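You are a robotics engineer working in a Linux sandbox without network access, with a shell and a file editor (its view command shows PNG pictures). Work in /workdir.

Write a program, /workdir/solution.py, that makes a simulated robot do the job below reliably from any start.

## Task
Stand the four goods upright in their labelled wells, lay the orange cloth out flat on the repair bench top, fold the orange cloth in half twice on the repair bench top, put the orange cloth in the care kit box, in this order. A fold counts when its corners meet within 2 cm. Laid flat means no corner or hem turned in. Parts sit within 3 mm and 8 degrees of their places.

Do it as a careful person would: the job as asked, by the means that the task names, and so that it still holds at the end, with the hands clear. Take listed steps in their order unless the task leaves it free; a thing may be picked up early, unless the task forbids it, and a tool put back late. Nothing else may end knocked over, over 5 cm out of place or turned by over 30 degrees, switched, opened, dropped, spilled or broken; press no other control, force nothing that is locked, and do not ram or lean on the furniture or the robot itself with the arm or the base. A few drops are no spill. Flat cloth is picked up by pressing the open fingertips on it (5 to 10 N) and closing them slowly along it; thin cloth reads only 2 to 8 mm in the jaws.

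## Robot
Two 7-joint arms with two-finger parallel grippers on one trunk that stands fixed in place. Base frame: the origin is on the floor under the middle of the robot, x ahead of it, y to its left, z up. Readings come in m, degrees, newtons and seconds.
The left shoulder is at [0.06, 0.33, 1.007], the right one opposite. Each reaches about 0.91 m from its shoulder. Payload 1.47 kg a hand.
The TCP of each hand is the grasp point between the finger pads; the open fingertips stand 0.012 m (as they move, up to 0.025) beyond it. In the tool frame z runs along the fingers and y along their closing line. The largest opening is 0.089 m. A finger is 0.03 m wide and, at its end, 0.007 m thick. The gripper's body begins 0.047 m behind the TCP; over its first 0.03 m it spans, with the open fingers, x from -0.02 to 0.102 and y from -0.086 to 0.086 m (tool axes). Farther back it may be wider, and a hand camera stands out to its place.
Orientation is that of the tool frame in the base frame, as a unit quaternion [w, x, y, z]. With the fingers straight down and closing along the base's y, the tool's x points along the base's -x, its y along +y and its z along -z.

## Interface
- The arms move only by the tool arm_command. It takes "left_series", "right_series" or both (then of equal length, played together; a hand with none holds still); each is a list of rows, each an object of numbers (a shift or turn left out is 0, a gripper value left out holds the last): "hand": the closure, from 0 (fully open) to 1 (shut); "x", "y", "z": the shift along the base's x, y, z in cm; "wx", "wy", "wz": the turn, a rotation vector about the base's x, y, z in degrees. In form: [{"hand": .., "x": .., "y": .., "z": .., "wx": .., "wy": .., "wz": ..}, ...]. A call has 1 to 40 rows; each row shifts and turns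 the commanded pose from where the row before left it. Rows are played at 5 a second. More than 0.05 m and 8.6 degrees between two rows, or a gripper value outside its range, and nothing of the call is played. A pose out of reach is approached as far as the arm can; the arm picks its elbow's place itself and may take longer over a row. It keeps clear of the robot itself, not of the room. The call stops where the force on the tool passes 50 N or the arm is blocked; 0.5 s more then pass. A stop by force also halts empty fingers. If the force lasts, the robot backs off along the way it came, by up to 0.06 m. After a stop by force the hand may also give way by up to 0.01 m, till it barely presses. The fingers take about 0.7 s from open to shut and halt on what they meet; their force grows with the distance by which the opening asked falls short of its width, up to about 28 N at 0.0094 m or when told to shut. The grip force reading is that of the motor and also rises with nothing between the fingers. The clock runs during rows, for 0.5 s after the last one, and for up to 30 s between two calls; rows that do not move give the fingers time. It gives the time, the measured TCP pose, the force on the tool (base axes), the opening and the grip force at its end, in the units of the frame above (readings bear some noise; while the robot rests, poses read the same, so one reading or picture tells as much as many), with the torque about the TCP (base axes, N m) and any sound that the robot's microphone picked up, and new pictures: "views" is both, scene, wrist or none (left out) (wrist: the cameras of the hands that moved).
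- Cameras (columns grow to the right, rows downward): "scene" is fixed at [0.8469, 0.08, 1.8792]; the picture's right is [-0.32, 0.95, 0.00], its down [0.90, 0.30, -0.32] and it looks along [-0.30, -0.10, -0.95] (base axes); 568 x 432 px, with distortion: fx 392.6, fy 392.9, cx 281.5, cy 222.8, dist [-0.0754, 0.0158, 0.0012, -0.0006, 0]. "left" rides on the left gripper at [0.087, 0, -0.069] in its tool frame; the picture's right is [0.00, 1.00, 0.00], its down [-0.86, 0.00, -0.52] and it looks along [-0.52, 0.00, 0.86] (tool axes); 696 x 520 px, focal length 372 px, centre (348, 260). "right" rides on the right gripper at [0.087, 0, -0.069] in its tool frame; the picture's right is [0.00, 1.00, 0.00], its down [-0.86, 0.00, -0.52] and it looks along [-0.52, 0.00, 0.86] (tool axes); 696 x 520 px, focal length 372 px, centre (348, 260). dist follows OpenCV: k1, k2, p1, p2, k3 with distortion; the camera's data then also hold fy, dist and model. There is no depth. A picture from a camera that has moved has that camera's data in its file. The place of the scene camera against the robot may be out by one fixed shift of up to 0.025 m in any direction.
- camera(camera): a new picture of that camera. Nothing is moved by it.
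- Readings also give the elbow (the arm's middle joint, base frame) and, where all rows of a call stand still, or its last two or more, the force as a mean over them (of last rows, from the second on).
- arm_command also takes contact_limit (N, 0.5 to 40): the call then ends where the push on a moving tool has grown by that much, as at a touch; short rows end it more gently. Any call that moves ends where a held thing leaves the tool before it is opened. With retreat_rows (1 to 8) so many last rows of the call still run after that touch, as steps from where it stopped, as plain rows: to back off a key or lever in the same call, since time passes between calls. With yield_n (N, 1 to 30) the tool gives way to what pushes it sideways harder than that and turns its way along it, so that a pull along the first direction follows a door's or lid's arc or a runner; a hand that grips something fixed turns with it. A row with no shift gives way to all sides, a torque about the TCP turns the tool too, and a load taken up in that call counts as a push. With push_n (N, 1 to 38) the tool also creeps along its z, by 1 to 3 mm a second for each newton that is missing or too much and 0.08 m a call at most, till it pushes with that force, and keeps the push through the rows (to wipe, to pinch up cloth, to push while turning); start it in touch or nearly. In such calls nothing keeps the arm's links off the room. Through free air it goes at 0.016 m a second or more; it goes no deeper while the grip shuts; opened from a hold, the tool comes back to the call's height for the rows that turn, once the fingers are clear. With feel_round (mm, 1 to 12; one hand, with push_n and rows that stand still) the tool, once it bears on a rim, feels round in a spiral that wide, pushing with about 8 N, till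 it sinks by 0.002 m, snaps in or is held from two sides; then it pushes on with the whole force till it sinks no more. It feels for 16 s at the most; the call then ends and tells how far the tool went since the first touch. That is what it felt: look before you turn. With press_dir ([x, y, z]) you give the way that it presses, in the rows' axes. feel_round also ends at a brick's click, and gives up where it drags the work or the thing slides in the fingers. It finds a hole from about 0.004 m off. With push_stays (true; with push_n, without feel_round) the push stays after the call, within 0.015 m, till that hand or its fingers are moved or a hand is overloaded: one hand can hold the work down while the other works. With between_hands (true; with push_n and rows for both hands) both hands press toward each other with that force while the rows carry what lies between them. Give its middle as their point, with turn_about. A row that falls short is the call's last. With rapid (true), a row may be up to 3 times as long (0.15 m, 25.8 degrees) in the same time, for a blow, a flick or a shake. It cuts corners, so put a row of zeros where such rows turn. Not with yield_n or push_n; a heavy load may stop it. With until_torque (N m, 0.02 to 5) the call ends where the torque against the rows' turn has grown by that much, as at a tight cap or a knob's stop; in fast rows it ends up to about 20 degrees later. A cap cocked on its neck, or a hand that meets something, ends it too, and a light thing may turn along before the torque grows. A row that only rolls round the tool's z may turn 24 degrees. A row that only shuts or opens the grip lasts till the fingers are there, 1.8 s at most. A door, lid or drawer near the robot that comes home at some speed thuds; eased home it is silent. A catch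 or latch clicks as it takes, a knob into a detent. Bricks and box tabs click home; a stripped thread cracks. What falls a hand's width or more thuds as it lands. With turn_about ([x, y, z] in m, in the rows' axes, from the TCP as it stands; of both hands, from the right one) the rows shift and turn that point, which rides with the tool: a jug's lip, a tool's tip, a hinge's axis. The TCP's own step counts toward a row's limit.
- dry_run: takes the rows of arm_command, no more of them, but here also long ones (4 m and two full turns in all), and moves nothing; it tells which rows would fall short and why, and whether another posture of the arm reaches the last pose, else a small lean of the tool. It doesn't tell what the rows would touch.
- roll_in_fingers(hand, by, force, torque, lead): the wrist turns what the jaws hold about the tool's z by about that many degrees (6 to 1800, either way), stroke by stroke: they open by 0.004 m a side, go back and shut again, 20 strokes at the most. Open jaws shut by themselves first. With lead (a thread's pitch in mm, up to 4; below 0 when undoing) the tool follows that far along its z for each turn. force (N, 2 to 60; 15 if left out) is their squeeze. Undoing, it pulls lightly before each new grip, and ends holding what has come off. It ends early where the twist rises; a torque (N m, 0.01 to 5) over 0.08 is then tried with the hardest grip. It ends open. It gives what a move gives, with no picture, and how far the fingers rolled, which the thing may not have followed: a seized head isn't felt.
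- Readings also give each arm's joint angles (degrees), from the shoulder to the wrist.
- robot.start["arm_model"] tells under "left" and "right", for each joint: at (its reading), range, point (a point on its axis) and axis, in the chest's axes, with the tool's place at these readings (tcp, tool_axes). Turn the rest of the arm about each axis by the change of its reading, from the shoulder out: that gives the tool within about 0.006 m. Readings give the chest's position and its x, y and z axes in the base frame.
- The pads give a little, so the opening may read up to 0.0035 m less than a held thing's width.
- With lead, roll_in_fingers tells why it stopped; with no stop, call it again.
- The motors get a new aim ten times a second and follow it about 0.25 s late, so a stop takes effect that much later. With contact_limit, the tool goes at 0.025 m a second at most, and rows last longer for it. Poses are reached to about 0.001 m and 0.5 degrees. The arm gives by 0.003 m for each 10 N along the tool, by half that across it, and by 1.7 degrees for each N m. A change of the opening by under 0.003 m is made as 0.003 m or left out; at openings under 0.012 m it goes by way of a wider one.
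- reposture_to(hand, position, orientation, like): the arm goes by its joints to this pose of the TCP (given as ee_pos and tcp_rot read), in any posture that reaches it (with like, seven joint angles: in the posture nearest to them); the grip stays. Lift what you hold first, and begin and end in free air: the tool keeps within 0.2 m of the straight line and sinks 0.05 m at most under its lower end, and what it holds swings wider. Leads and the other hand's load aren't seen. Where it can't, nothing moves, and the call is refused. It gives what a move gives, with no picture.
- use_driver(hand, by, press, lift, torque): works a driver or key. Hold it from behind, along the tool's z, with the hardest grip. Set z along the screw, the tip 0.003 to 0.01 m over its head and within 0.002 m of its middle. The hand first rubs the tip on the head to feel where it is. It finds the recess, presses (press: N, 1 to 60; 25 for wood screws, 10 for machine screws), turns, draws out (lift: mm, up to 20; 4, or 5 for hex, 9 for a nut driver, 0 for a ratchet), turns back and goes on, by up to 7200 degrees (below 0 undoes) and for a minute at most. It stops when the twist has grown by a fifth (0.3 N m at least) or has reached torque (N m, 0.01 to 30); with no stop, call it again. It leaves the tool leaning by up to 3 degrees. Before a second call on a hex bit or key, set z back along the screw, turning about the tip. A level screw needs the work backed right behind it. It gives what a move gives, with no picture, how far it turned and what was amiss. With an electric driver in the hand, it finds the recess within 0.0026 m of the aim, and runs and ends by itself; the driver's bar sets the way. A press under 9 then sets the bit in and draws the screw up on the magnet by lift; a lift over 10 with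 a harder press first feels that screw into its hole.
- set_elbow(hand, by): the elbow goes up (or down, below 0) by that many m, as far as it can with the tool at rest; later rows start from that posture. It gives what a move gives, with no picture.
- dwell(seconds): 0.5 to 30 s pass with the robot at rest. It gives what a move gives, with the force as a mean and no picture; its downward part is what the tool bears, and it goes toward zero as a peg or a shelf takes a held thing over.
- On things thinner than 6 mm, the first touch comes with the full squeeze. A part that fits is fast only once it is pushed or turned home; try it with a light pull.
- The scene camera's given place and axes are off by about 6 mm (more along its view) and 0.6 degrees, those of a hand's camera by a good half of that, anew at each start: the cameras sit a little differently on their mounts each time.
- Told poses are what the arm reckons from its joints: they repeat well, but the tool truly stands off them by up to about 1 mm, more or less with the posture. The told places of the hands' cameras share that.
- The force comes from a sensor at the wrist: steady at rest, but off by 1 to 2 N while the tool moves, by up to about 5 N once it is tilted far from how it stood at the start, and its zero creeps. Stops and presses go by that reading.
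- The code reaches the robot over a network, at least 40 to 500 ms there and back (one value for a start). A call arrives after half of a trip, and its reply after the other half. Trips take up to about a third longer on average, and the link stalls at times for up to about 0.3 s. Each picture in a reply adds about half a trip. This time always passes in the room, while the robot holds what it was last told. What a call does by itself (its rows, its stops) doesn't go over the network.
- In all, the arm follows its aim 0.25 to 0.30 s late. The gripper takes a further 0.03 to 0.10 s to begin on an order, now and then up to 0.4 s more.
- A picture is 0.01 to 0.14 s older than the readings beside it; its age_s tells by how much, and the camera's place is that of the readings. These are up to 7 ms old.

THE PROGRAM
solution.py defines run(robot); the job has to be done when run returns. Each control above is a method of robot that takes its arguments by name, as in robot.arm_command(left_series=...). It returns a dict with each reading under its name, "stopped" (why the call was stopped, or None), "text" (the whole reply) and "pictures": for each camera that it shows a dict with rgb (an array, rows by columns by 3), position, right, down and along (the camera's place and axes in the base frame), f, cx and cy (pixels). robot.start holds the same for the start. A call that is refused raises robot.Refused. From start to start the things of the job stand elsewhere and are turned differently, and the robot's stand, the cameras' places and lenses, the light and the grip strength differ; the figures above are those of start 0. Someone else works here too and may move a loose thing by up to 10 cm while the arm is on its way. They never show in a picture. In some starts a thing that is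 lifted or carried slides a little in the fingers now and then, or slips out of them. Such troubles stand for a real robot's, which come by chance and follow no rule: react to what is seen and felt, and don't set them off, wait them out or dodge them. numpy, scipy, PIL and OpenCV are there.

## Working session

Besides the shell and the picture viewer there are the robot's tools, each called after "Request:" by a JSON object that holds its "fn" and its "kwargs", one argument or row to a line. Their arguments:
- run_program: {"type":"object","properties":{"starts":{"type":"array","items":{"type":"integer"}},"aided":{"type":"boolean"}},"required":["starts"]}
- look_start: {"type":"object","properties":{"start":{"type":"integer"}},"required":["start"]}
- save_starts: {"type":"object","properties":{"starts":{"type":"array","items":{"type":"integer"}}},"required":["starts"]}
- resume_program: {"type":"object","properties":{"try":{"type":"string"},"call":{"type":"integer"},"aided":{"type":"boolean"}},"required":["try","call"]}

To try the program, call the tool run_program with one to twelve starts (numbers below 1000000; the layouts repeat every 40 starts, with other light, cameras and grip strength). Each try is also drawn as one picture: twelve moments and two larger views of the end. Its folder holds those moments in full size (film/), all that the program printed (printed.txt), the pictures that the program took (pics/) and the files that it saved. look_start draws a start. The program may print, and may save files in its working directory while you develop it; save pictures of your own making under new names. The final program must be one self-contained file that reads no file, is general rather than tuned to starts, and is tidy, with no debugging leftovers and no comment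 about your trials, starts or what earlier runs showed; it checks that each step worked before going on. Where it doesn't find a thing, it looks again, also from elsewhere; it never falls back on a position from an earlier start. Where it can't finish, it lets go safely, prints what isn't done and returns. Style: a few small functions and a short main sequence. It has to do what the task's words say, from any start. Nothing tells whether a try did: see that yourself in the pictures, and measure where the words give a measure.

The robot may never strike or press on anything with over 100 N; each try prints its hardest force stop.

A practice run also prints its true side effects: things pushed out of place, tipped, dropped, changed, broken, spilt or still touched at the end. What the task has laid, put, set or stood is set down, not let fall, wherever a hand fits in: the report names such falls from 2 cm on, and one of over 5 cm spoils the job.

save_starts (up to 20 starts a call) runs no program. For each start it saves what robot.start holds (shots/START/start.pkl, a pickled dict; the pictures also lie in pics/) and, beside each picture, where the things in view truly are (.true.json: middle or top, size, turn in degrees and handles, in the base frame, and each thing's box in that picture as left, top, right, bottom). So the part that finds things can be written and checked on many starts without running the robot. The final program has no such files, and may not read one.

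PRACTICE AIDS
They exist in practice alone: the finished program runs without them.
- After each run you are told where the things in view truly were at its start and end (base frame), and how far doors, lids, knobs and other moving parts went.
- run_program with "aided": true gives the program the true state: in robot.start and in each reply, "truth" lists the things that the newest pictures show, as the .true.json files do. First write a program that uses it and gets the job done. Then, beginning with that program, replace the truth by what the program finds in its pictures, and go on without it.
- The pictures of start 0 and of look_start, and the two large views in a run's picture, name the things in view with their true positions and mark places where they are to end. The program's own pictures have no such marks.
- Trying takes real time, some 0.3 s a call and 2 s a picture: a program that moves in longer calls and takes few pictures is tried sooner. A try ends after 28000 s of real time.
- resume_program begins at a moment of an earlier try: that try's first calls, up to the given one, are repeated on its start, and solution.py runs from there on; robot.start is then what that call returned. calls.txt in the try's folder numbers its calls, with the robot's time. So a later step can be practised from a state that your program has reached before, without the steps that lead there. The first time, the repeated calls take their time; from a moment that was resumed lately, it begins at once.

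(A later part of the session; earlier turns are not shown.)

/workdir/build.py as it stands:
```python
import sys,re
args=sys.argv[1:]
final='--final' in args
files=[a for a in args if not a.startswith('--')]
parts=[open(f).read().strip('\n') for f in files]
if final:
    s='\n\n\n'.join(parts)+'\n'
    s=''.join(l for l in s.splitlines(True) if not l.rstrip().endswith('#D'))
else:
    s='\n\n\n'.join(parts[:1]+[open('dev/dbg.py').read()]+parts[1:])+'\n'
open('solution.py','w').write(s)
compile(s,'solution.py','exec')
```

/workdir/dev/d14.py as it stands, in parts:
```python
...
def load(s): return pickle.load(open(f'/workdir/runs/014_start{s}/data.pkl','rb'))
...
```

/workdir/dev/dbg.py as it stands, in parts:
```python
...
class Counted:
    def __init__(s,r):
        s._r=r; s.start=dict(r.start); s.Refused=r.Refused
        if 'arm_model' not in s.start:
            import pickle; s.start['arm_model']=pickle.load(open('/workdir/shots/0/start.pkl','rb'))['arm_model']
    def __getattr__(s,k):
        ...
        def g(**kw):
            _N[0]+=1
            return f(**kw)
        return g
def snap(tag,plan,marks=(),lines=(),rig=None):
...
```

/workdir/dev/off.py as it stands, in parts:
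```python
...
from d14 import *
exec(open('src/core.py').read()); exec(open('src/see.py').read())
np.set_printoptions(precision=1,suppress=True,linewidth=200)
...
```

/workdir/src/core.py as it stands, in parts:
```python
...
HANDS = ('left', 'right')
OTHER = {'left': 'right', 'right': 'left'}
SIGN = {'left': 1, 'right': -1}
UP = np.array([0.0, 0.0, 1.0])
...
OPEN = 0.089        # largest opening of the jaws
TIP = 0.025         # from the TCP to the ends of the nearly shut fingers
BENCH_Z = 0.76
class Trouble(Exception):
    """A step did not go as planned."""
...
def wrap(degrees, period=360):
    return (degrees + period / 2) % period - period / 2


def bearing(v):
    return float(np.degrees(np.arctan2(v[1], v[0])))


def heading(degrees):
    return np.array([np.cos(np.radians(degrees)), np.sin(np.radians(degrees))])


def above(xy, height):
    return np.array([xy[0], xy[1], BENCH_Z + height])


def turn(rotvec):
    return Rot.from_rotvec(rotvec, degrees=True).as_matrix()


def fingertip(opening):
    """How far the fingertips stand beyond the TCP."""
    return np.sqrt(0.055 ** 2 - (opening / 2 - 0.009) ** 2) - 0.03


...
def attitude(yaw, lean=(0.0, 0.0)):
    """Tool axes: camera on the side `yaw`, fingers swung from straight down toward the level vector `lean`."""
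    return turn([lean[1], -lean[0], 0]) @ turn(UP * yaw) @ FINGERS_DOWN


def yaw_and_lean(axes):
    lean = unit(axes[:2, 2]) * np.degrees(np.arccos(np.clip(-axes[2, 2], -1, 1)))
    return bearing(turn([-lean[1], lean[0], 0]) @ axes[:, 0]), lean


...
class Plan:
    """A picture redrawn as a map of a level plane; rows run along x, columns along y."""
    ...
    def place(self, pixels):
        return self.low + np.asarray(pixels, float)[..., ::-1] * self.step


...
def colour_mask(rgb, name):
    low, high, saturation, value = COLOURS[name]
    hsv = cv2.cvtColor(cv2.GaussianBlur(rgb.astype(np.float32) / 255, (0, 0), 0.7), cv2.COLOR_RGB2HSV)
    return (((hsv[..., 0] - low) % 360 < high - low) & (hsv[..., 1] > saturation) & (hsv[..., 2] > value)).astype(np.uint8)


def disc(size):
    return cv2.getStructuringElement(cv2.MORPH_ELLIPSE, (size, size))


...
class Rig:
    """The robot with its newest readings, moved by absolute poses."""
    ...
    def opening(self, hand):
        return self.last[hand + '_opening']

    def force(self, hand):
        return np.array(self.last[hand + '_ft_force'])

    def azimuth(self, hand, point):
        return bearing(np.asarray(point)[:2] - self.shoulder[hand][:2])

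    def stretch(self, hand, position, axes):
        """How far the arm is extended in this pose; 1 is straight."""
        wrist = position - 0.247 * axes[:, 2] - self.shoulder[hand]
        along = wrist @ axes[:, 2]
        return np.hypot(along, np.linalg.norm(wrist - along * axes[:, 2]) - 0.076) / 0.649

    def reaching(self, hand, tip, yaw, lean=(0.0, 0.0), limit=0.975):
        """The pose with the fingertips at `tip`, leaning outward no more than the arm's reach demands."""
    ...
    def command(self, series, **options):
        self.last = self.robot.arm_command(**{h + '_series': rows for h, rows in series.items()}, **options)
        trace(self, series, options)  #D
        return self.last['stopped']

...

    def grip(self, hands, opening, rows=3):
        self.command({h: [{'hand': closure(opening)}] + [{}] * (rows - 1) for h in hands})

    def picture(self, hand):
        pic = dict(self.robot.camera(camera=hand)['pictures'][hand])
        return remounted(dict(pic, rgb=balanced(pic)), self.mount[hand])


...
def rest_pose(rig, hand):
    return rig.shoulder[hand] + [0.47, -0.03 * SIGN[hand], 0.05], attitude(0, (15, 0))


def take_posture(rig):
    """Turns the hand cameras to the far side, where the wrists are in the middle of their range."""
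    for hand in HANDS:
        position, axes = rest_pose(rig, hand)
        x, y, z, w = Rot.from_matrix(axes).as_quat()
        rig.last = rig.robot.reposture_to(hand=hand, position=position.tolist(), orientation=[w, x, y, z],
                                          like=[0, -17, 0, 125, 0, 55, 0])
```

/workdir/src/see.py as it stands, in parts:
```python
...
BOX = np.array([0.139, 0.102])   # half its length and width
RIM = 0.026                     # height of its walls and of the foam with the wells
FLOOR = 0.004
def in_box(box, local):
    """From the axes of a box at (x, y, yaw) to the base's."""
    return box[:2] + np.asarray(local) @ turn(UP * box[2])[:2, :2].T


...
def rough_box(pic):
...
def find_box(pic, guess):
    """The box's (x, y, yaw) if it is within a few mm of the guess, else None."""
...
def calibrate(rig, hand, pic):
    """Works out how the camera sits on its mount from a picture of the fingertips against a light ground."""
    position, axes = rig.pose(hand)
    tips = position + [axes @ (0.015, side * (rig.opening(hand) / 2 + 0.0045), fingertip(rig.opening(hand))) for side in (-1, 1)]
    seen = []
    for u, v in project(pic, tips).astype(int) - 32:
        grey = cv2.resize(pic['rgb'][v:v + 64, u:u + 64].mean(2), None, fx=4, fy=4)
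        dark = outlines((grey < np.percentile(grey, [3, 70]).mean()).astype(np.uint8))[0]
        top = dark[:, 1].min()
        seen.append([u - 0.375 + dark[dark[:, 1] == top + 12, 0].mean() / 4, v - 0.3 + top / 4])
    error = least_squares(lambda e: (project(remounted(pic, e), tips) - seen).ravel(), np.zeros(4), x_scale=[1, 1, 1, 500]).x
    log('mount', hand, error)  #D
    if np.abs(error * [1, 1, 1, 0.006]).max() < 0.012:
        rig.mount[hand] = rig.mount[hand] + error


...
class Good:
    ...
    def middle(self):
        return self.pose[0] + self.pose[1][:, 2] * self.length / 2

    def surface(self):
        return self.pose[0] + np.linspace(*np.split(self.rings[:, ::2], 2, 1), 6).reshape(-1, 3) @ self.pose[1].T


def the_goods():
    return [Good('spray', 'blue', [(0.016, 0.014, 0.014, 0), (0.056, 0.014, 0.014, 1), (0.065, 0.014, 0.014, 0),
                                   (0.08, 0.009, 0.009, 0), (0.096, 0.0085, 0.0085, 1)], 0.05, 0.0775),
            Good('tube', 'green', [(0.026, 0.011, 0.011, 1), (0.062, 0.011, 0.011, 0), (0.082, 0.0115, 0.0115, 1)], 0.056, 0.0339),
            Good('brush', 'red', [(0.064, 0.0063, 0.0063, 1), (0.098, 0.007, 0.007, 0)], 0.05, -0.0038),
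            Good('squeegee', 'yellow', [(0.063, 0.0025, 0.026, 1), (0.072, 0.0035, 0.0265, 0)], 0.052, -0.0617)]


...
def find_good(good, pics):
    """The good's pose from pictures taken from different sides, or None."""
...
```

```bash
cd /workdir && python - <<'E'
s=open('src/see.py').read()
s=s.replace('(0.015, side','(0.0137, side')
open('src/see.py','w').write(s)
s=open('src/core.py').read()
s=s.replace("return Rot.from_rotvec(rotvec, degrees=True).as_matrix()","return cv2.Rodrigues(np.radians(np.array(rotvec, float)))[0]")
s=s.replace('''    def grip(self''','''    def hover(self, hand, xy, height, yaw, lean=0, **options):
        """Takes the fingertips to a height over a place, leaning toward the camera's side."""
        self.move({hand: [self.reaching(hand, above(xy, height), yaw, lean * heading(yaw))]}, **options)

    def raised(self, hand, pose, height):
        """The pose with its fingertips at least that high."""
        tip = pose[0] + TIP * pose[1][:, 2]
        return self.reaching(hand, above(tip, max(height, tip[2] - BENCH_Z)), *yaw_and_lean(pose[1]))

    def shift(self, hand, by, **options):
        position, axes = self.pose(hand)
        return self.move({hand: [(position + by, axes)]}, **options)

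    def park(self, *hands):
        away = [h for h in hands if np.linalg.norm(self.pose(h)[0] - rest_pose(self, h)[0]) > 0.01]
        if away:
            self.move({h: [self.raised(h, self.pose(h), 0.14), rest_pose(self, h)] for h in away})

    def grip(self''')
s=s.replace("[0.47, -0.03 * SIGN[hand], 0.05], attitude(0, (15, 0))","[0.42, 0.14 * SIGN[hand], 0.0], attitude(0, (5, 0))")
open('src/core.py','w').write(s)
E
cat > src/goods.py <<'E'
# ---------------------------------------------------------------- looking round

class Bench:
    """What is known of the things on the bench."""

    def __init__(self):
        self.goods, self.box = the_goods(), None
        self.clutter = np.zeros((0, 3))     # points on the cloth and on the stand

    def obstacles(self, good=None):
        walls = np.clip(heading(np.arange(0, 360, 3)).T * 2, -1, 1) * BOX
        return np.concatenate([self.clutter, np.insert(in_box(self.box, walls), 2, BENCH_Z + RIM, 1)]
                              + [g.surface() for g in self.goods if g is not good and g.pose])

    def seat(self, good):
        return above(in_box(self.box, good.well), FLOOR), turn(UP * self.box[2])

    def is_seated(self, good):
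        return (good.pose is not None and good.pose[1][2, 2] > 0.99
                and np.linalg.norm((good.pose[0] - self.seat(good)[0]) / [0.008, 0.008, 0.012]) < 1)


def look_for_box(rig, bench):
    for y in (0.28, 0.1, 0.45):
        rig.hover('left', (0.62, y), 0.33, 0, 28, opening=OPEN)
        pic = rig.picture('left')
        box = find_box(pic, rough_box(pic))
        if box is not None:
            bench.box = box
            return
    raise Trouble('the box is not in view')


def check_cameras(rig, bench):
    for hand in HANDS:
        spot = in_box(bench.box, (-0.045, 0))
        yaw = rig.azimuth(hand, spot)
        low = rig.reaching(hand, above(spot - 0.02 * heading(yaw), 0.06), yaw, 31 * heading(yaw))
        rig.move({hand: [rig.raised(hand, low, 0.14), low]}, opening=0.06)
        calibrate(rig, hand, rig.picture(hand))
        rig.move({hand: [rig.raised(hand, low, 0.14), (rest_pose(rig, hand)[0] + [0, 0.17, 0], attitude(0))]})


def look_for_clutter(rig, bench):
    """Maps the cloth and the stand from above."""
    rig.park('left')
    rig.hover('right', (0.6, bench.box[1] - 0.36), 0.35, 0, 25, opening=OPEN)
    plan = Plan(rig.picture('right'), (0.48, -0.7), (0.83, bench.box[1]), 0.005, 0.006)
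    bench.clutter = np.concatenate([
        np.insert(plan.place(np.argwhere(cv2.morphologyEx(colour_mask(plan.rgb, name), cv2.MORPH_OPEN, disc(3)))[:, ::-1]),
                  2, BENCH_Z + height, 1) for name, height in (('orange', 0.06), ('wood', 0.015))])


def look_at(rig, bench, hand, spot, scale=1.0):
    """Two slanting pictures of a spot; notes the goods that they show."""
    rig.park(OTHER[hand])
    far = np.linalg.norm(spot - rig.shoulder[hand][:2]) - 0.15 * scale > 0.4
    pics = []
    for yaw in rig.azimuth(hand, spot) + SIGN[hand] * np.array([-25, 35]):
        rig.hover(hand, spot + scale * (-0.15 if far else 0.07) * heading(yaw), 0.13 * scale, yaw, 45 * far, opening=OPEN)
        pics.append(rig.picture(hand))
    keep(rig, hand, pics)  #D
    for good in bench.goods:
        expected = good.pose and np.linalg.norm(good.middle()[:2] - spot) < 0.02
        if expected or not bench.is_seated(good):
            pose = find_good(good, pics)
            good.pose = pose or (None if expected else good.pose)
            if pose or expected: log_good(rig, good, hand[0] + ' sees')  #D


def search(rig, bench, good):
    """Looks along the bench till the good is found."""
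    for x, dy in [(0.62, -0.55), (0.62, -0.35), (0.62, -0.68), *product((0.72, 0.55), (-0.15, 0.05, -0.35, -0.55, 0.25))]:
        if good.pose:
            return
        spot = np.array([x, bench.box[1] + dy])
        look_at(rig, bench, 'left' if dy > -0.3 else 'right', spot, 1.4)
    if not good.pose:
        raise Trouble(f'the {good.name} is not in view')


# ---------------------------------------------------------------- planning a move of a good

def gripper_parts(opening):
    """Boxes (low corner, high corner) round one half of the gripper: pad, finger, link, body, plug, camera."""
    y, z = opening / 2, fingertip(opening)
    return np.array([[(-0.015, y, z - 0.012), (0.015, y + 0.007, z)], [(-0.015, y, z - 0.05), (0.015, y + 0.014, z - 0.012)],
                     [(-0.015, y, -0.07), (0.015, y + 0.05, z - 0.055)], [(-0.035, 0, -0.25), (0.035, 0.055, -0.047)],
                     [(-0.057, 0, -0.25), (0, 0.02, -0.078)], [(0.07, 0, -0.25), (0.108, 0.02, -0.063)]])


def ease(rig, hand, pose, opening, obstacles):
    """How well a pose suits the hand, by the room round the gripper and the posture; -inf if it can't be taken."""
    position, axes = pose
    yaw, lean = yaw_and_lean(axes)
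    ahead = rig.azimuth(hand, position - 0.247 * axes[:, 2])
    if (np.linalg.norm(lean) > 62 or abs(wrap(yaw - ahead)) > 150 or (position + axes @ [0.108, 0, -0.07])[2] < BENCH_Z + 0.02
            or not all(0.3 < rig.stretch(hand, position + rise * UP, axes) < 0.975 for rise in (0, 0.04))):
        return -np.inf
    local = (obstacles - position) @ axes
    local = local[np.abs(local).max(1) < 0.2, None]
    local[..., 1] = abs(local[..., 1])
    parts = gripper_parts(opening)
    room = np.linalg.norm(local - np.clip(local, parts[:, 0], parts[:, 1]), axis=2).min(initial=0.012)
    return 200 * room - (wrap(yaw - ahead) / 100) ** 2 - (np.linalg.norm(lean - 28 * heading(ahead)) / 50) ** 2 if room > 0.001 else -np.inf


def within(frame, pose):
    return frame[0] + frame[1] @ pose[0], frame[1] @ pose[1]


def relative(frame, pose):
    return (pose[0] - frame[0]) @ frame[1], frame[1].T @ pose[1]


def grasps(good):
    """The tool's poses and the widths at which the good can be taken where it is, with the closing line level."""
    for spin, lean in product(range(0, 360, 15 if good.round else 90), (0, 15, 25, 35, 45, 60, 75, 90, 105, 120, -30, -45)):
        axes = attitude(spin, lean * heading(spin))
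        position, axes = within(good.pose, (good.grip * UP - 0.011 * axes[:, 2], axes))
        width = 2 * good.half[int(spin % 180 == 0)]
        lowest = position[2] + fingertip(width) * axes[2, 2] - 0.015 * abs(axes[2, 0])
        if abs(axes[2, 1]) < 0.2 and (lean >= 0 or good.pose[1][2, 2] < 0.9):
            yield (position + UP * max(0, BENCH_Z + 0.001 - lowest), axes), width


def free_spots(bench, good):
    """Places on the bench between the arms with the most room round them."""
    spots = np.array(list(product(np.arange(0.56, 0.8, 0.025), np.arange(-0.3, bench.box[1] - 0.16, 0.025))))
    room = np.linalg.norm(spots[:, None] - bench.obstacles(good)[:, :2], axis=2).min(1)
    return spots[room > min(0.065, room.max() - 0.01)]


def goals(rig, bench, good):
    """For each next step that the good may take, best first: its name, the hand and the good's possible poses."""
    foot, axes = bench.seat(good)
    yield 'well', 'left', [(foot, axes @ turn(UP * spin)) for spin in range(0, 360, 5 if good.round else 180)]
    spots = [s for s in free_spots(bench, good) if np.linalg.norm(s - rig.shoulder['left'][:2]) < 0.82]
    spots = spots[::1 + len(spots) // 12]
    standing = [(above(s, 0), turn(UP * (rig.azimuth('left', s) + spin)))
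                for s in spots for spin in range(0, 360, 30 if good.round else 180)]
    for hand in ('right', 'left')[:1 + (good.pose[1][2, 2] < 0.9)]:
        yield 'stand', hand, standing
    for hand in ('right', 'left') if good.pose[1][2, 2] < 0.9 else ():
        towards = [(s, turn(UP * (rig.azimuth(hand, s) + yaw)) @ turn([0, 90, 0])) for s in spots for yaw in (110, 145, 180, 215, 250)]
        yield 'lay', hand, [(above(s, good.half[0]) - a[:, 2] * good.length / 2, a) for s, a in towards]


def plan_move(rig, bench, good):
    """(step, hand, tool pose to pick, width, good's pose to come), or None."""
    obstacles = bench.obstacles(good)
    for step, hand, poses in goals(rig, bench, good):
        picks = sorted(((ease(rig, hand, pick, width + 0.016, obstacles), pick, width) for pick, width in grasps(good)),
                       key=lambda p: -p[0])
        moves = []
        for first, pick, width in (p for p in picks if p[0] > -np.inf):
            hold = relative(good.pose, pick)
            second, goal = max(((ease(rig, hand, within(p, hold), width + 0.006, obstacles), p) for p in poses),
                               key=lambda p: p[0], default=(-np.inf, None))
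            if second > -np.inf:
                moves.append((first + second, step, hand, pick, width, goal))
            if len(moves) == 8:
                break
        if moves:
            return max(moves, key=lambda m: m[0])[1:]
    return None


# ---------------------------------------------------------------- moving the goods

def lifted(pose, rise):
    return pose[0] + rise * UP, pose[1]


def take(rig, hand, pick, width):
    rig.move({hand: [rig.raised(hand, pick, 0.135)]}, opening=width + 0.016)
    touched = rig.move({hand: [lifted(pick, 0.04), pick]}, contact_limit=6)
    if touched and rig.pose(hand)[0][2] > pick[0][2] + 0.004:
        raise Trouble('the fingers came down on something')
    rig.grip([hand], 0, 2)
    if abs(rig.opening(hand) + 0.002 - width) > 0.0045 or rig.opening(hand) < 0.001:
        raise Trouble('the fingers hold nothing of the right width')


def carry(rig, hand, pose, obstacles):
    """Takes the held good to a pose, no higher than the things on the way demand."""
    way = np.linspace(rig.tip(hand)[:2], pose[0][:2], 30)
    passed = np.linalg.norm(obstacles[:, None, :2] - way, axis=2).min(1) < 0.08
    height = obstacles[passed, 2].max(initial=BENCH_Z + RIM) - BENCH_Z + 0.075
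    rig.move({hand: [lifted(rig.pose(hand), 0.03), rig.raised(hand, rig.pose(hand), height), rig.raised(hand, pose, height), pose]},
             step=0.035)


def release(rig, hand, width):
    rig.grip([hand], width, 2)
    rig.move({hand: [lifted(rig.pose(hand), 0.04), rig.raised(hand, rig.pose(hand), 0.135)]}, step=0.025)


def put_in_well(rig, bench, good, hold, goal):
    obstacles = bench.obstacles(good)
    carry(rig, 'left', lifted(within(goal, hold), 0.04), obstacles)
    log_good(rig, good, 'over well', within(rig.pose('left'), relative(hold, (np.zeros(3), np.eye(3)))))  #D
    box = find_box(rig.picture('left'), bench.box)
    if box is not None:
        bench.box = box
    seated = within((bench.seat(good)[0], goal[1]), hold)
    rig.move({'left': [lifted(seated, 0.034)]})
    rig.move({'left': [lifted(seated, -0.006)]}, contact_limit=3)
    log_good(rig, good, 'touch', within(rig.pose('left'), relative(hold, (np.zeros(3), np.eye(3)))))  #D
    if rig.pose('left')[0][2] > seated[0][2] + 0.012:
        rig.command({'left': [{}] * 3}, push_n=5, feel_round=4, press_dir=[0, 0, -1])
        log(rig.last['text'])  #D
        log_good(rig, good, 'felt', within(rig.pose('left'), relative(hold, (np.zeros(3), np.eye(3)))))  #D
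    return rig.pose('left')[0][2] < seated[0][2] + 0.012


def advance(rig, bench, good):
    """Takes the good one step nearer to its well."""
    search(rig, bench, good)
    move = plan_move(rig, bench, good)
    hand = move[1] if move else 'right' if good.middle()[1] < 0 else 'left'
    look_at(rig, bench, hand, good.middle()[:2])
    move = good.pose and not bench.is_seated(good) and plan_move(rig, bench, good)
    if not move or move[1] != hand:
        log('no move', good.name, move and move[:2])  #D
        return
    step, hand, pick, width, goal = move
    log('MOVE', good.name, step, hand, 'pick', pick[0], *yaw_and_lean(pick[1]), 'to', goal[0], *yaw_and_lean(within(goal, relative(good.pose, pick))[1]))  #D
    take(rig, hand, pick, width)
    hold = relative(good.pose, pick)
    log_good(rig, good, 'taken', within(rig.pose(hand), relative(hold, (np.zeros(3), np.eye(3)))))  #D
    if step == 'well':
        put_in_well(rig, bench, good, hold, goal)
    else:
        carry(rig, hand, lifted(within(goal, hold), 0.02), bench.obstacles(good))
        rig.shift(hand, -0.03 * UP, contact_limit=2.5)
        log_good(rig, good, 'set', within(rig.pose(hand), relative(hold, (np.zeros(3), np.eye(3)))))  #D
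    release(rig, hand, width + (0.006 if step == 'well' else 0.016))
    good.pose = goal
    log_good(rig, good, 'released')  #D
    if step == 'well':
        look_at(rig, bench, hand, good.middle()[:2])


def stand_goods(rig, bench):
    look_for_clutter(rig, bench)
    for good in bench.goods:
        search(rig, bench, good)
    for good in [g for _ in range(2) for g in bench.goods for _ in range(3)]:
        if not bench.is_seated(good):
            try:
                advance(rig, bench, good)
            except Trouble as trouble:
                log('TROUBLE', trouble)  #D
                for hand in HANDS:
                    release(rig, hand, rig.opening(hand) + 0.012)
E
cat >> dev/dbg.py <<'E'
import pickle as _pickle
_TR={}
def note_truth(r):
    for t in r.get('truth') or []:
        if 'centre' in t: _TR[t['name']]=dict(t,call=_N[0])
def tr(name):
    return next((t for n,t in _TR.items() if name in n),None)
def keep(rig,hand,pics):
    if _TR: _pickle.dump(dict(pics=pics,truth=dict(_TR),hand=hand),open('look_%03d.pkl'%_N[0],'wb'))
def log_good(rig,good,tag,pose=None):
    pose=pose or good.pose; t=tr(good.name); s='%s %s %.2f'%(tag,good.name,getattr(good,'score',0))
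    mm=lambda v:str([round(float(1000*x),1) for x in v])
    if pose is not None:
        mid=pose[0]+pose[1][:,2]*good.length/2
        s+=' tilt %d'%np.degrees(np.arccos(min(1,pose[1][2,2])))
        s+=(' err '+mm(mid-t['centre'])) if t else ' at '+mm(mid)
        if t and not good.round: s+=' yawerr %.1f'%wrap(bearing(pose[1][:,1])-t['yaw'],180)
    if t:
        s+=' true %s tilt %d%s'%(t['centre'],t['tilt'],'' if t['call']==_N[0] else ' OLD')
        b=tr('care kit')
        if b and tag in('over well','touch','felt','released'):
            d=np.array(t['centre'])-above(in_box(np.r_[b['centre'][:2],b['yaw']+90],good.well),FLOOR+good.length/2)
            if abs(d[:2]).max()<0.03: s+=' WELL '+mm(d)
    if 'sees' not in tag: s+=' o %.4f %.4f F %s'%(rig.opening('left'),rig.opening('right'),rig.force('left'))
    log(s)
E
python - <<'E'
s=open('/workdir/dev/dbg.py').read()
s=s.replace("            return f(**kw)\n","            r=f(**kw); note_truth(r)\n            return r\n").replace("s.Refused=r.Refused\n","s.Refused=r.Refused; note_truth(r.start)\n")
open('/workdir/dev/dbg.py','w').write(s)
E
cat > dev/t5.py <<'E'
def run(robot):
    rig, bench = Rig(Counted(robot)), Bench()
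    try:
        take_posture(rig)
        look_for_box(rig, bench)
        check_cameras(rig, bench)
        look_for_box(rig, bench)
        stand_goods(rig, bench)
        rig.park(*HANDS)
    except Exception as e:
        import traceback; log(traceback.format_exc()[-700:])
E
python build.py src/core.py src/see.py src/goods.py dev/t5.py
cat > dev/e2.py <<'E'
# offline planner test on true poses of all layouts
import json,pickle,time,os
exec(open('solution.py').read())
def log(*a): pass
np.set_printoptions(precision=2,suppress=True)
class R: pass
for s in range(40):
    r=R(); r.start=pickle.load(open(f'shots/{s}/start.pkl','rb')); rig=Rig(r); b=Bench()
    L=[v for v in json.load(open(f'shots/{s}/pics/000_scene.true.json')).values() if isinstance(v,list)][0]
    get=lambda n:[t for t in L if n in t['name']][0]
    b.box=np.array([0.65,get('kit')['top'][1],0])
    br=get('brush'); c=np.array(get('cloth')['corners']+get('cloth')['own_corners'])[:,:2]
    W=np.random.RandomState(0).dirichlet(np.ones(8)*0.2,400)@c
    st=np.array(br['centre'][:2])+np.array(list(product(np.arange(-.143,.107,.01),np.arange(-.045,.046,.01))))@turn(UP*br['yaw'])[:2,:2].T
    b.clutter=np.r_[np.insert(W,2,0.82,1),np.insert(st,2,0.775,1)]
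    for g in b.goods:
        t=get(g.name); a=turn(UP*(t['yaw']-90))
        if t['tilt']>9:
            if (np.array(t['centre'])-br['centre'])[0]*a[0,0]<0: a=a@turn(UP*180)
            a=a@turn([0,90,0])
        g.pose=(np.array(t['centre'])-a[:,2]*g.length/2,a)
    o='';t0=time.time()
    for g in [g for _ in range(2) for g in b.goods for _ in range(3)]:
        if b.is_seated(g): continue
        m=plan_move(rig,b,g)
        if not m: o+=' %s:NONE'%g.name[:2]; continue
        y,l=yaw_and_lean(m[2][1]); y2,l2=yaw_and_lean(within(m[4],relative(g.pose,m[2]))[1])
        if m[0]!='well' or g.pose[1][2,2]<0.9 or abs(y)>60: o+=' %s:%s%s%s(%d,%d>%d,%d)'%(g.name[:2],'LY' if g.pose[1][2,2]<0.9 else '',m[0][0],m[1][0].upper(),y,round(l@heading(y)),y2,round(l2@heading(y2)))
        g.pose=m[4]
    print(s,o,'OK' if all(map(b.is_seated,b.goods)) else 'FAIL',int(time.time()-t0))
E
python dev/e2.py
```

```text
0  tu:sR(-3,25>30,25) sq:sR(0,25>-30,25) OK 0
1  sp:LYsR(9,60>125,-30) sq:sR(9,15>-32,15) OK 0
2  sp:sR(-17,25>27,25) br:sR(-6,25>12,25) sq:sR(-6,15>-43,15) OK 0
3  sp:sR(-2,25>17,25) sq:sR(2,15>-30,15) OK 0
4  tu:LYwL(-17,60>-90,-30) br:wL(-61,25>89,25) OK 0
5  OK 0
6  tu:LYwL(-6,60>-95,-30) sq:sR(-4,15>-27,15) OK 0
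7  sp:wL(-60,35>5,35) br:sR(2,35>23,35) sq:sR(17,15>-30,15) OK 0
8  sp:LYwL(167,-30>9,60) tu:wL(-66,45>-5,45) sq:sR(-10,25>-28,25) OK 0
9  sq:sR(-4,15>-29,15) OK 0
10  sp:wL(-62,25>0,25) tu:wL(-67,60>25,60) sq:sR(29,15>-30,15) OK 0
11  sq:sR(0,15>-32,15) OK 0
12  sp:LYwL(-25,60>-85,-30) OK 0
13  sp:LYlR(-4,0>126,0) sp:LYlR(126,0>126,0) sp:LYlR(126,0>126,0) sq:sR(-6,25>-26,25) sp:LYlR(126,0>-87,0) sp:LYsR(-87,-30>17,60) OK 0
14  sq:sR(0,15>-30,15) OK 0
15  tu:wL(-61,35>80,35) br:wL(-60,60>-5,60) sq:sR(0,15>-33,15) OK 0
16  sp:sR(-13,0>20,0) sq:sR(2,15>-32,15) OK 0
17  sp:sR(-22,0>10,0) br:sR(0,25>13,25) sq:sR(0,25>-28,25) OK 0
18  tu:wL(-73,25>84,25) sq:sR(0,35>-26,35) OK 0
19  sp:sR(-11,25>16,25) sq:sR(-4,15>-27,15) OK 0
20  sp:LYlR(-17,0>119,0) sp:LYwL(-60,60>-100,-30) br:sR(-13,25>10,25) sq:sR(-13,25>-30,25) OK 0
21  tu:wL(-85,45>4,45) sq:sR(0,25>-30,25) OK 0
22  tu:sR(-11,25>22,25) sq:sR(2,15>-33,15) OK 0
23  br:sR(0,25>12,25) sq:sR(0,15>-33,15) OK 0
24  sp:sR(-9,25>33,25) tu:sR(4,25>33,25) br:sR(-1,25>33,25) sq:sR(-1,15>-33,15) OK 0
25  sp:sR(-13,25>25,25) OK 0
26  sq:sR(4,15>-33,15) OK 0
27  sp:sR(1,25>21,25) tu:sR(-13,25>21,25) sq:sR(-2,25>-28,25) OK 0
28  tu:LYlR(-27,15>139,15) tu:LYwL(-40,60>-90,-30) OK 0
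29  sq:sR(2,15>-30,15) OK 0
30  sp:wL(-63,25>0,25) tu:sR(0,25>19,25) sq:sR(2,15>-33,15) OK 0
31  sq:sR(-9,35>-23,35) OK 0
32  sp:LYlR(-20,0>-87,0) sp:LYlR(-87,0>-87,0) sp:LYlR(-87,0>-87,0) sp:LYsR(-87,-30>16,60) OK 0
33  tu:LYwL(-165,-30>15,60) sq:sR(17,15>-33,15) OK 0
34  sp:sR(14,25>17,25) tu:LYlR(17,0>129,0) tu:LYwL(-50,45>-120,-45) sq:wL(-74,25>90,25) OK 0
35  sp:LYlR(-27,15>150,15) sp:LYwL(-29,45>104,-45) br:sR(6,25>35,25) sq:sR(6,15>-33,15) OK 0
36  tu:sR(-9,25>34,25) sq:sR(-1,15>-32,15) OK 0
37  sq:sR(-2,25>-30,25) OK 0
38  sq:sR(0,15>-40,15) OK 0
39  sq:sR(0,15>-33,15) OK 0
```

```bash
cd /workdir && python - <<'E'
s=open('src/goods.py').read()
s=s.replace("(rig.azimuth(hand, s) + yaw)) @ turn([0, 90, 0])) for s in spots for yaw in (110, 145, 180, 215, 250)]","(rig.azimuth('left', s) + yaw)) @ turn([0, 90, 0])) for s in spots for yaw in (170, 190)]")
s=s.replace("120, -30, -45)","120, -30, -45, -90)")
open('src/goods.py','w').write(s)
s=open('src/core.py').read()
s=s.replace("[0.42, 0.14 * SIGN[hand], 0.0]","[0.35, 0.13 * SIGN[hand], 0.05]")
open('src/core.py','w').write(s)
E
python build.py src/core.py src/see.py src/goods.py dev/t5.py; python dev/e2.py | grep -E 'LY|FAIL|NONE'
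```

```text
1  sp:LYsR(9,60>125,-30) sq:sR(9,15>-32,15) OK 0
4  tu:LYwL(-17,60>-90,-30) br:wL(-61,25>89,25) OK 0
6  tu:LYwL(-6,60>-95,-30) sq:sR(-4,15>-27,15) OK 0
8  sp:LYwL(167,-30>9,60) tu:wL(-66,45>-5,45) sq:sR(-10,25>-28,25) OK 0
12  sp:LYwL(-25,60>-85,-30) OK 0
13  sp:LYlR(-4,0>132,0) sp:LYlR(-47,0>-26,0) sp:LYlR(-26,0>-26,0) sq:sR(-6,25>-26,25) sp:LYwL(-26,45>104,-45) OK 0
20  sp:LYlR(-17,0>134,0) sp:LYwL(-45,45>-110,-45) br:sR(-13,25>10,25) sq:sR(-13,25>-30,25) OK 0
28  tu:LYlR(-27,15>132,15) tu:LYwL(-47,60>-90,-30) OK 0
32  sp:LYlR(-20,0>127,0) sp:LYlR(-52,0>-52,0) sp:LYlR(-52,0>-52,0) sp:LYlR(-52,0>-21,0) sp:LYlR(-21,0>-21,0) sp:LYlR(-21,0>-21,0) FAIL 0
33  tu:LYwL(-165,-30>15,60) sq:sR(17,15>-33,15) OK 0
34  sp:sR(14,25>17,25) tu:LYlR(17,0>144,0) tu:LYlR(-35,0>-23,0) tu:LYwL(-23,45>-120,-45) sq:wL(-74,25>90,25) OK 0
35  sp:LYlR(-27,15>140,15) sp:LYwL(-39,60>-90,-30) br:sR(6,25>35,25) sq:sR(6,15>-33,15) OK 0
```

Request:
{"fn": "run_program", "kwargs": {
  "starts": [0,1,13,16,33],
  "aided": true
}}

```text
start 0: the program ran to its end; ended at 455 s after 194 calls; force stops 0; side effects: none; picture: runs/015_start0/film.png
truly, at the start (base frame, m): screen spray middle [0.541, -0.165, 0.808], turned -173.0 degrees; green tube of cotton buds middle [0.593, -0.424, 0.801], turned 177.0 degrees; red dust brush middle [0.646, -0.253, 0.815], turned -89.0 degrees; yellow felt squeegee middle [0.646, -0.321, 0.802], turned -89.0 degrees; orange cloth middle [0.58, 0.022, 0.783], its own corners [[0.541, 0.015, 0.761], [0.585, -0.088, 0.761], [0.517, -0.04, 0.761], [0.646, 0.075, 0.768]], 20% lying open; repair bench top top [0.825, 0.26, 0.76], turned -90.0 degrees; care kit box top [0.615, 0.28, 0.764], turned -90.0 degrees; bagged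 phone case middle [0.587, -0.823, 0.903], turned 160.0 degrees; care kit box middle [0.65, 0.28, 0.773], turned -90.0 degrees; bagged phone case middle [0.625, -0.823, 0.903], turned 160.0 degrees; bagged phone case middle [0.663, -0.823, 0.903], turned 160.0 degrees
truly, at the end (base frame, m): screen spray middle [0.749, 0.358, 0.812], turned -128.0 degrees; green tube of cotton buds middle [0.75, 0.314, 0.805], turned -41.0 degrees; red dust brush middle [0.646, -0.253, 0.815], turned -89.0 degrees; yellow felt squeegee middle [0.826, 0.213, 0.764], turned -90.0 degrees; orange cloth middle [0.58, 0.022, 0.783], its own corners [[0.541, 0.015, 0.761], [0.585, -0.088, 0.761], [0.517, -0.04, 0.761], [0.646, 0.075, 0.768]], 20% lying open; repair bench top top [0.825, 0.26, 0.76], turned -90.0 degrees; care kit box top [0.613, 0.28, 0.764], turned -90.0 degrees; bagged phone case middle [0.587, -0.823, 0.903], turned 160.0 degrees; goods stand middle [0.646, -0.235, 0.771], turned -89.0 degrees; care kit box middle [0.648, 0.28, 0.773], turned -90.0 degrees
truly, parts that move: holder clamp knob turns from 0 (shut) to 5400 (open) degrees: 0 at the start, 0 to 0 on the way, 0 at the end; holder jaw slides from 0 (shut) to 45 (open) mm: 0 at the start, 0 to 0 on the way, 0 at the end

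start 1: the program ran to its end; ended at 455 s after 219 calls; force stops 0; side effects: none; picture: runs/015_start1/film.png
truly, at the start (base frame, m): screen spray middle [0.511, -0.315, 0.774], turned -81.0 degrees; green tube of cotton buds middle [0.5, -0.048, 0.801], turned -177.0 degrees; red dust brush middle [0.61, -0.34, 0.815], turned -80.0 degrees; yellow felt squeegee middle [0.621, -0.407, 0.802], turned -80.0 degrees; orange cloth middle [0.637, -0.002, 0.783], its own corners [[0.583, 0.002, 0.761], [0.628, -0.087, 0.761], [0.57, -0.048, 0.787], [0.708, 0.074, 0.761]], 20% lying open; repair bench top top [0.825, 0.26, 0.76], turned -90.0 degrees; care kit box top [0.615, 0.28, 0.764], turned -90.0 degrees; goods stand middle [0.607, -0.322, 0.771], turned -80.0 degrees; care kit box middle [0.65, 0.28, 0.773], turned -90.0 degrees
truly, at the end (base frame, m): screen spray middle [0.685, -0.151, 0.808], turned -146.0 degrees; green tube of cotton buds middle [0.748, 0.313, 0.805], turned -132.0 degrees; red dust brush middle [0.611, -0.34, 0.815], turned -80.0 degrees; yellow felt squeegee middle [0.748, 0.215, 0.8], turned 90.0 degrees; orange cloth middle [0.637, -0.002, 0.783], its own corners [[0.583, 0.002, 0.761], [0.628, -0.087, 0.761], [0.57, -0.048, 0.787], [0.708, 0.074, 0.761]], 20% lying open; repair bench top top [0.825, 0.26, 0.76], turned -90.0 degrees; care kit box top [0.612, 0.279, 0.764], turned -90.0 degrees; goods stand middle [0.607, -0.322, 0.771], turned -80.0 degrees; care kit box middle [0.647, 0.278, 0.773], turned -90.0 degrees
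truly, parts that move: heating plate knob turns from 0 (shut) to 120 (open) degrees: 0 at the start, 0 to 0 on the way, 0 at the end; holder clamp knob turns from 0 (shut) to 5400 (open) degrees: 0 at the start, 0 to 0 on the way, 0 at the end; tweezers leg turns from 0 (shut) to 5 (open) degrees: -0 at the start, -0 to -0 on the way, -0 at the end; holder jaw slides from 0 (shut) to 45 (open) mm: 0 at the start, 0 to 0 on the way, 0 at the end

start 13: the program ran to its end; ended at 427 s after 197 calls; force stops 0; side effects: none; picture: runs/015_start13/film.png
truly, at the start (base frame, m): screen spray middle [0.69, -0.277, 0.774], turned 86.0 degrees; green tube of cotton buds middle [0.584, -0.157, 0.801], turned 1.0 degrees; red dust brush middle [0.588, -0.346, 0.815], turned -96.0 degrees; yellow felt squeegee middle [0.581, -0.414, 0.802], turned -96.0 degrees; orange cloth middle [0.581, 0.023, 0.779], its own corners [[0.545, 0.006, 0.761], [0.627, -0.085, 0.761], [0.541, -0.038, 0.773], [0.594, 0.13, 0.761]], 22% lying open; repair bench top top [0.825, 0.26, 0.76], turned -90.0 degrees; care kit box top [0.615, 0.28, 0.764], turned -90.0 degrees; goods stand middle [0.59, -0.328, 0.771], turned -96.0 degrees; care kit box middle [0.65, 0.28, 0.773], turned -90.0 degrees
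truly, at the end (base frame, m): screen spray middle [0.736, -0.126, 0.774], turned -115.0 degrees; green tube of cotton buds middle [0.752, 0.314, 0.805], turned 46.0 degrees; red dust brush middle [0.742, 0.078, 0.767], turned -119.0 degrees; yellow felt squeegee middle [0.731, -0.011, 0.763], turned -117.0 degrees; orange cloth middle [0.581, 0.023, 0.779], its own corners [[0.545, 0.006, 0.761], [0.627, -0.085, 0.761], [0.541, -0.038, 0.773], [0.594, 0.13, 0.761]], 22% lying open; repair bench top top [0.825, 0.26, 0.76], turned -90.0 degrees; care kit box top [0.615, 0.28, 0.764], turned -90.0 degrees; goods stand middle [0.59, -0.328, 0.771], turned -96.0 degrees; care kit box middle [0.65, 0.28, 0.773], turned -90.0 degrees
truly, parts that move: holder clamp knob turns from 0 (shut) to 5400 (open) degrees: 0 at the start, 0 to 0 on the way, 0 at the end; heating plate knob turns from 0 (shut) to 120 (open) degrees: 0 at the start, 0 to 0 on the way, 0 at the end

start 16: the program ran to its end; ended at 452 s after 186 calls; force stops 0; side effects: none; picture: runs/015_start16/film.png
truly, at the start (base frame, m): screen spray middle [0.605, -0.413, 0.814], turned -103.0 degrees; green tube of cotton buds middle [0.675, -0.134, 0.801], turned -55.0 degrees; red dust brush middle [0.56, -0.346, 0.815], turned -88.0 degrees; yellow felt squeegee middle [0.562, -0.414, 0.802], turned -88.0 degrees; orange cloth middle [0.647, 0.046, 0.783], its own corners [[0.605, 0.036, 0.761], [0.66, -0.052, 0.761], [0.59, -0.006, 0.761], [0.676, 0.148, 0.761]], 23% lying open; repair bench top top [0.825, 0.26, 0.76], turned -90.0 degrees; care kit box top [0.615, 0.28, 0.764], turned -90.0 degrees; goods stand middle [0.559, -0.328, 0.771], turned -88.0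 degrees
truly, at the end (base frame, m): screen spray middle [0.762, 0.361, 0.812], turned -10.0 degrees; green tube of cotton buds middle [0.764, 0.317, 0.805], turned 59.0 degrees; red dust brush middle [0.766, 0.28, 0.813], turned -31.0 degrees; yellow felt squeegee middle [0.75, 0.218, 0.822], turned -91.0 degrees; orange cloth middle [0.647, 0.046, 0.783], its own corners [[0.605, 0.036, 0.761], [0.66, -0.052, 0.761], [0.59, -0.006, 0.761], [0.676, 0.148, 0.761]], 23% lying open; repair bench top top [0.825, 0.26, 0.76], turned -90.0 degrees; care kit box top [0.63, 0.277, 0.764], turned -87.0 degrees; goods stand middle [0.559, -0.327, 0.771], turned -88.0 degrees
truly, parts that move: holder clamp knob turns from 0 (shut) to 5400 (open) degrees: 0 at the start, 0 to 0 on the way, 0 at the end; tweezers leg turns from 0 (shut) to 5 (open) degrees: -0 at the start, -0 to -0 on the way, -0 at the end; holder jaw slides from 0 (shut) to 45 (open) mm: 0 at the start, 0 to 0 on the way, 0 at the end; heating plate knob turns from 0 (shut) to 120 (open) degrees: 0 at the start, 0 to 0 on the way, 0 at the end

start 33: the program ran to its end; ended at 498 s after 176 calls; force stops 0; side effects: none; picture: runs/015_start33/film.png
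truly, at the start (base frame, m): screen spray middle [0.573, -0.298, 0.814], turned 22.0 degrees; green tube of cotton buds middle [0.502, -0.242, 0.771], turned -75.0 degrees; red dust brush middle [0.591, -0.235, 0.815], turned -72.0 degrees; yellow felt squeegee middle [0.612, -0.3, 0.802], turned -72.0 degrees; orange cloth middle [0.619, 0.013, 0.78], its own corners [[0.571, 0.011, 0.761], [0.632, -0.056, 0.761], [0.571, -0.025, 0.8], [0.626, 0.159, 0.762]], 21% lying open; repair bench top top [0.825, 0.31, 0.76], turned -90.0 degrees; care kit box top [0.615, 0.33, 0.764], turned -90.0 degrees; goods stand middle [0.585, -0.218, 0.771], turned -72.0 degrees; care kit box middle [0.65, 0.33, 0.773], turned -90.0 degrees
truly, at the end (base frame, m): screen spray middle [0.758, 0.41, 0.812], turned 36.0 degrees; green tube of cotton buds middle [0.759, 0.366, 0.805], turned 171.0 degrees; red dust brush middle [0.762, 0.328, 0.813], turned -31.0 degrees; yellow felt squeegee middle [0.747, 0.267, 0.822], turned -90.0 degrees; orange cloth middle [0.619, 0.013, 0.78], its own corners [[0.571, 0.011, 0.761], [0.632, -0.056, 0.761], [0.571, -0.025, 0.8], [0.626, 0.159, 0.762]], 21% lying open; repair bench top top [0.825, 0.31, 0.76], turned -90.0 degrees; care kit box top [0.625, 0.326, 0.764], turned -88.0 degrees; goods stand middle [0.587, -0.216, 0.771], turned -72.0 degrees; care kit box middle [0.66, 0.327, 0.773], turned -88.0 degrees
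truly, parts that move: heating plate knob turns from 0 (shut) to 120 (open) degrees: 0 at the start, 0 to 0 on the way, 0 at the end; tweezers leg turns from 0 (shut) to 5 (open) degrees: -0 at the start, -0 to -0 on the way, -0 at the end; holder clamp knob turns from 0 (shut) to 5400 (open) degrees: 0 at the start, 0 to 0 on the way, 0 at the end; holder jaw slides from 0 (shut) to 45 (open) mm: 0 at the start, 0 to 0 on the way, 0 at the end
```

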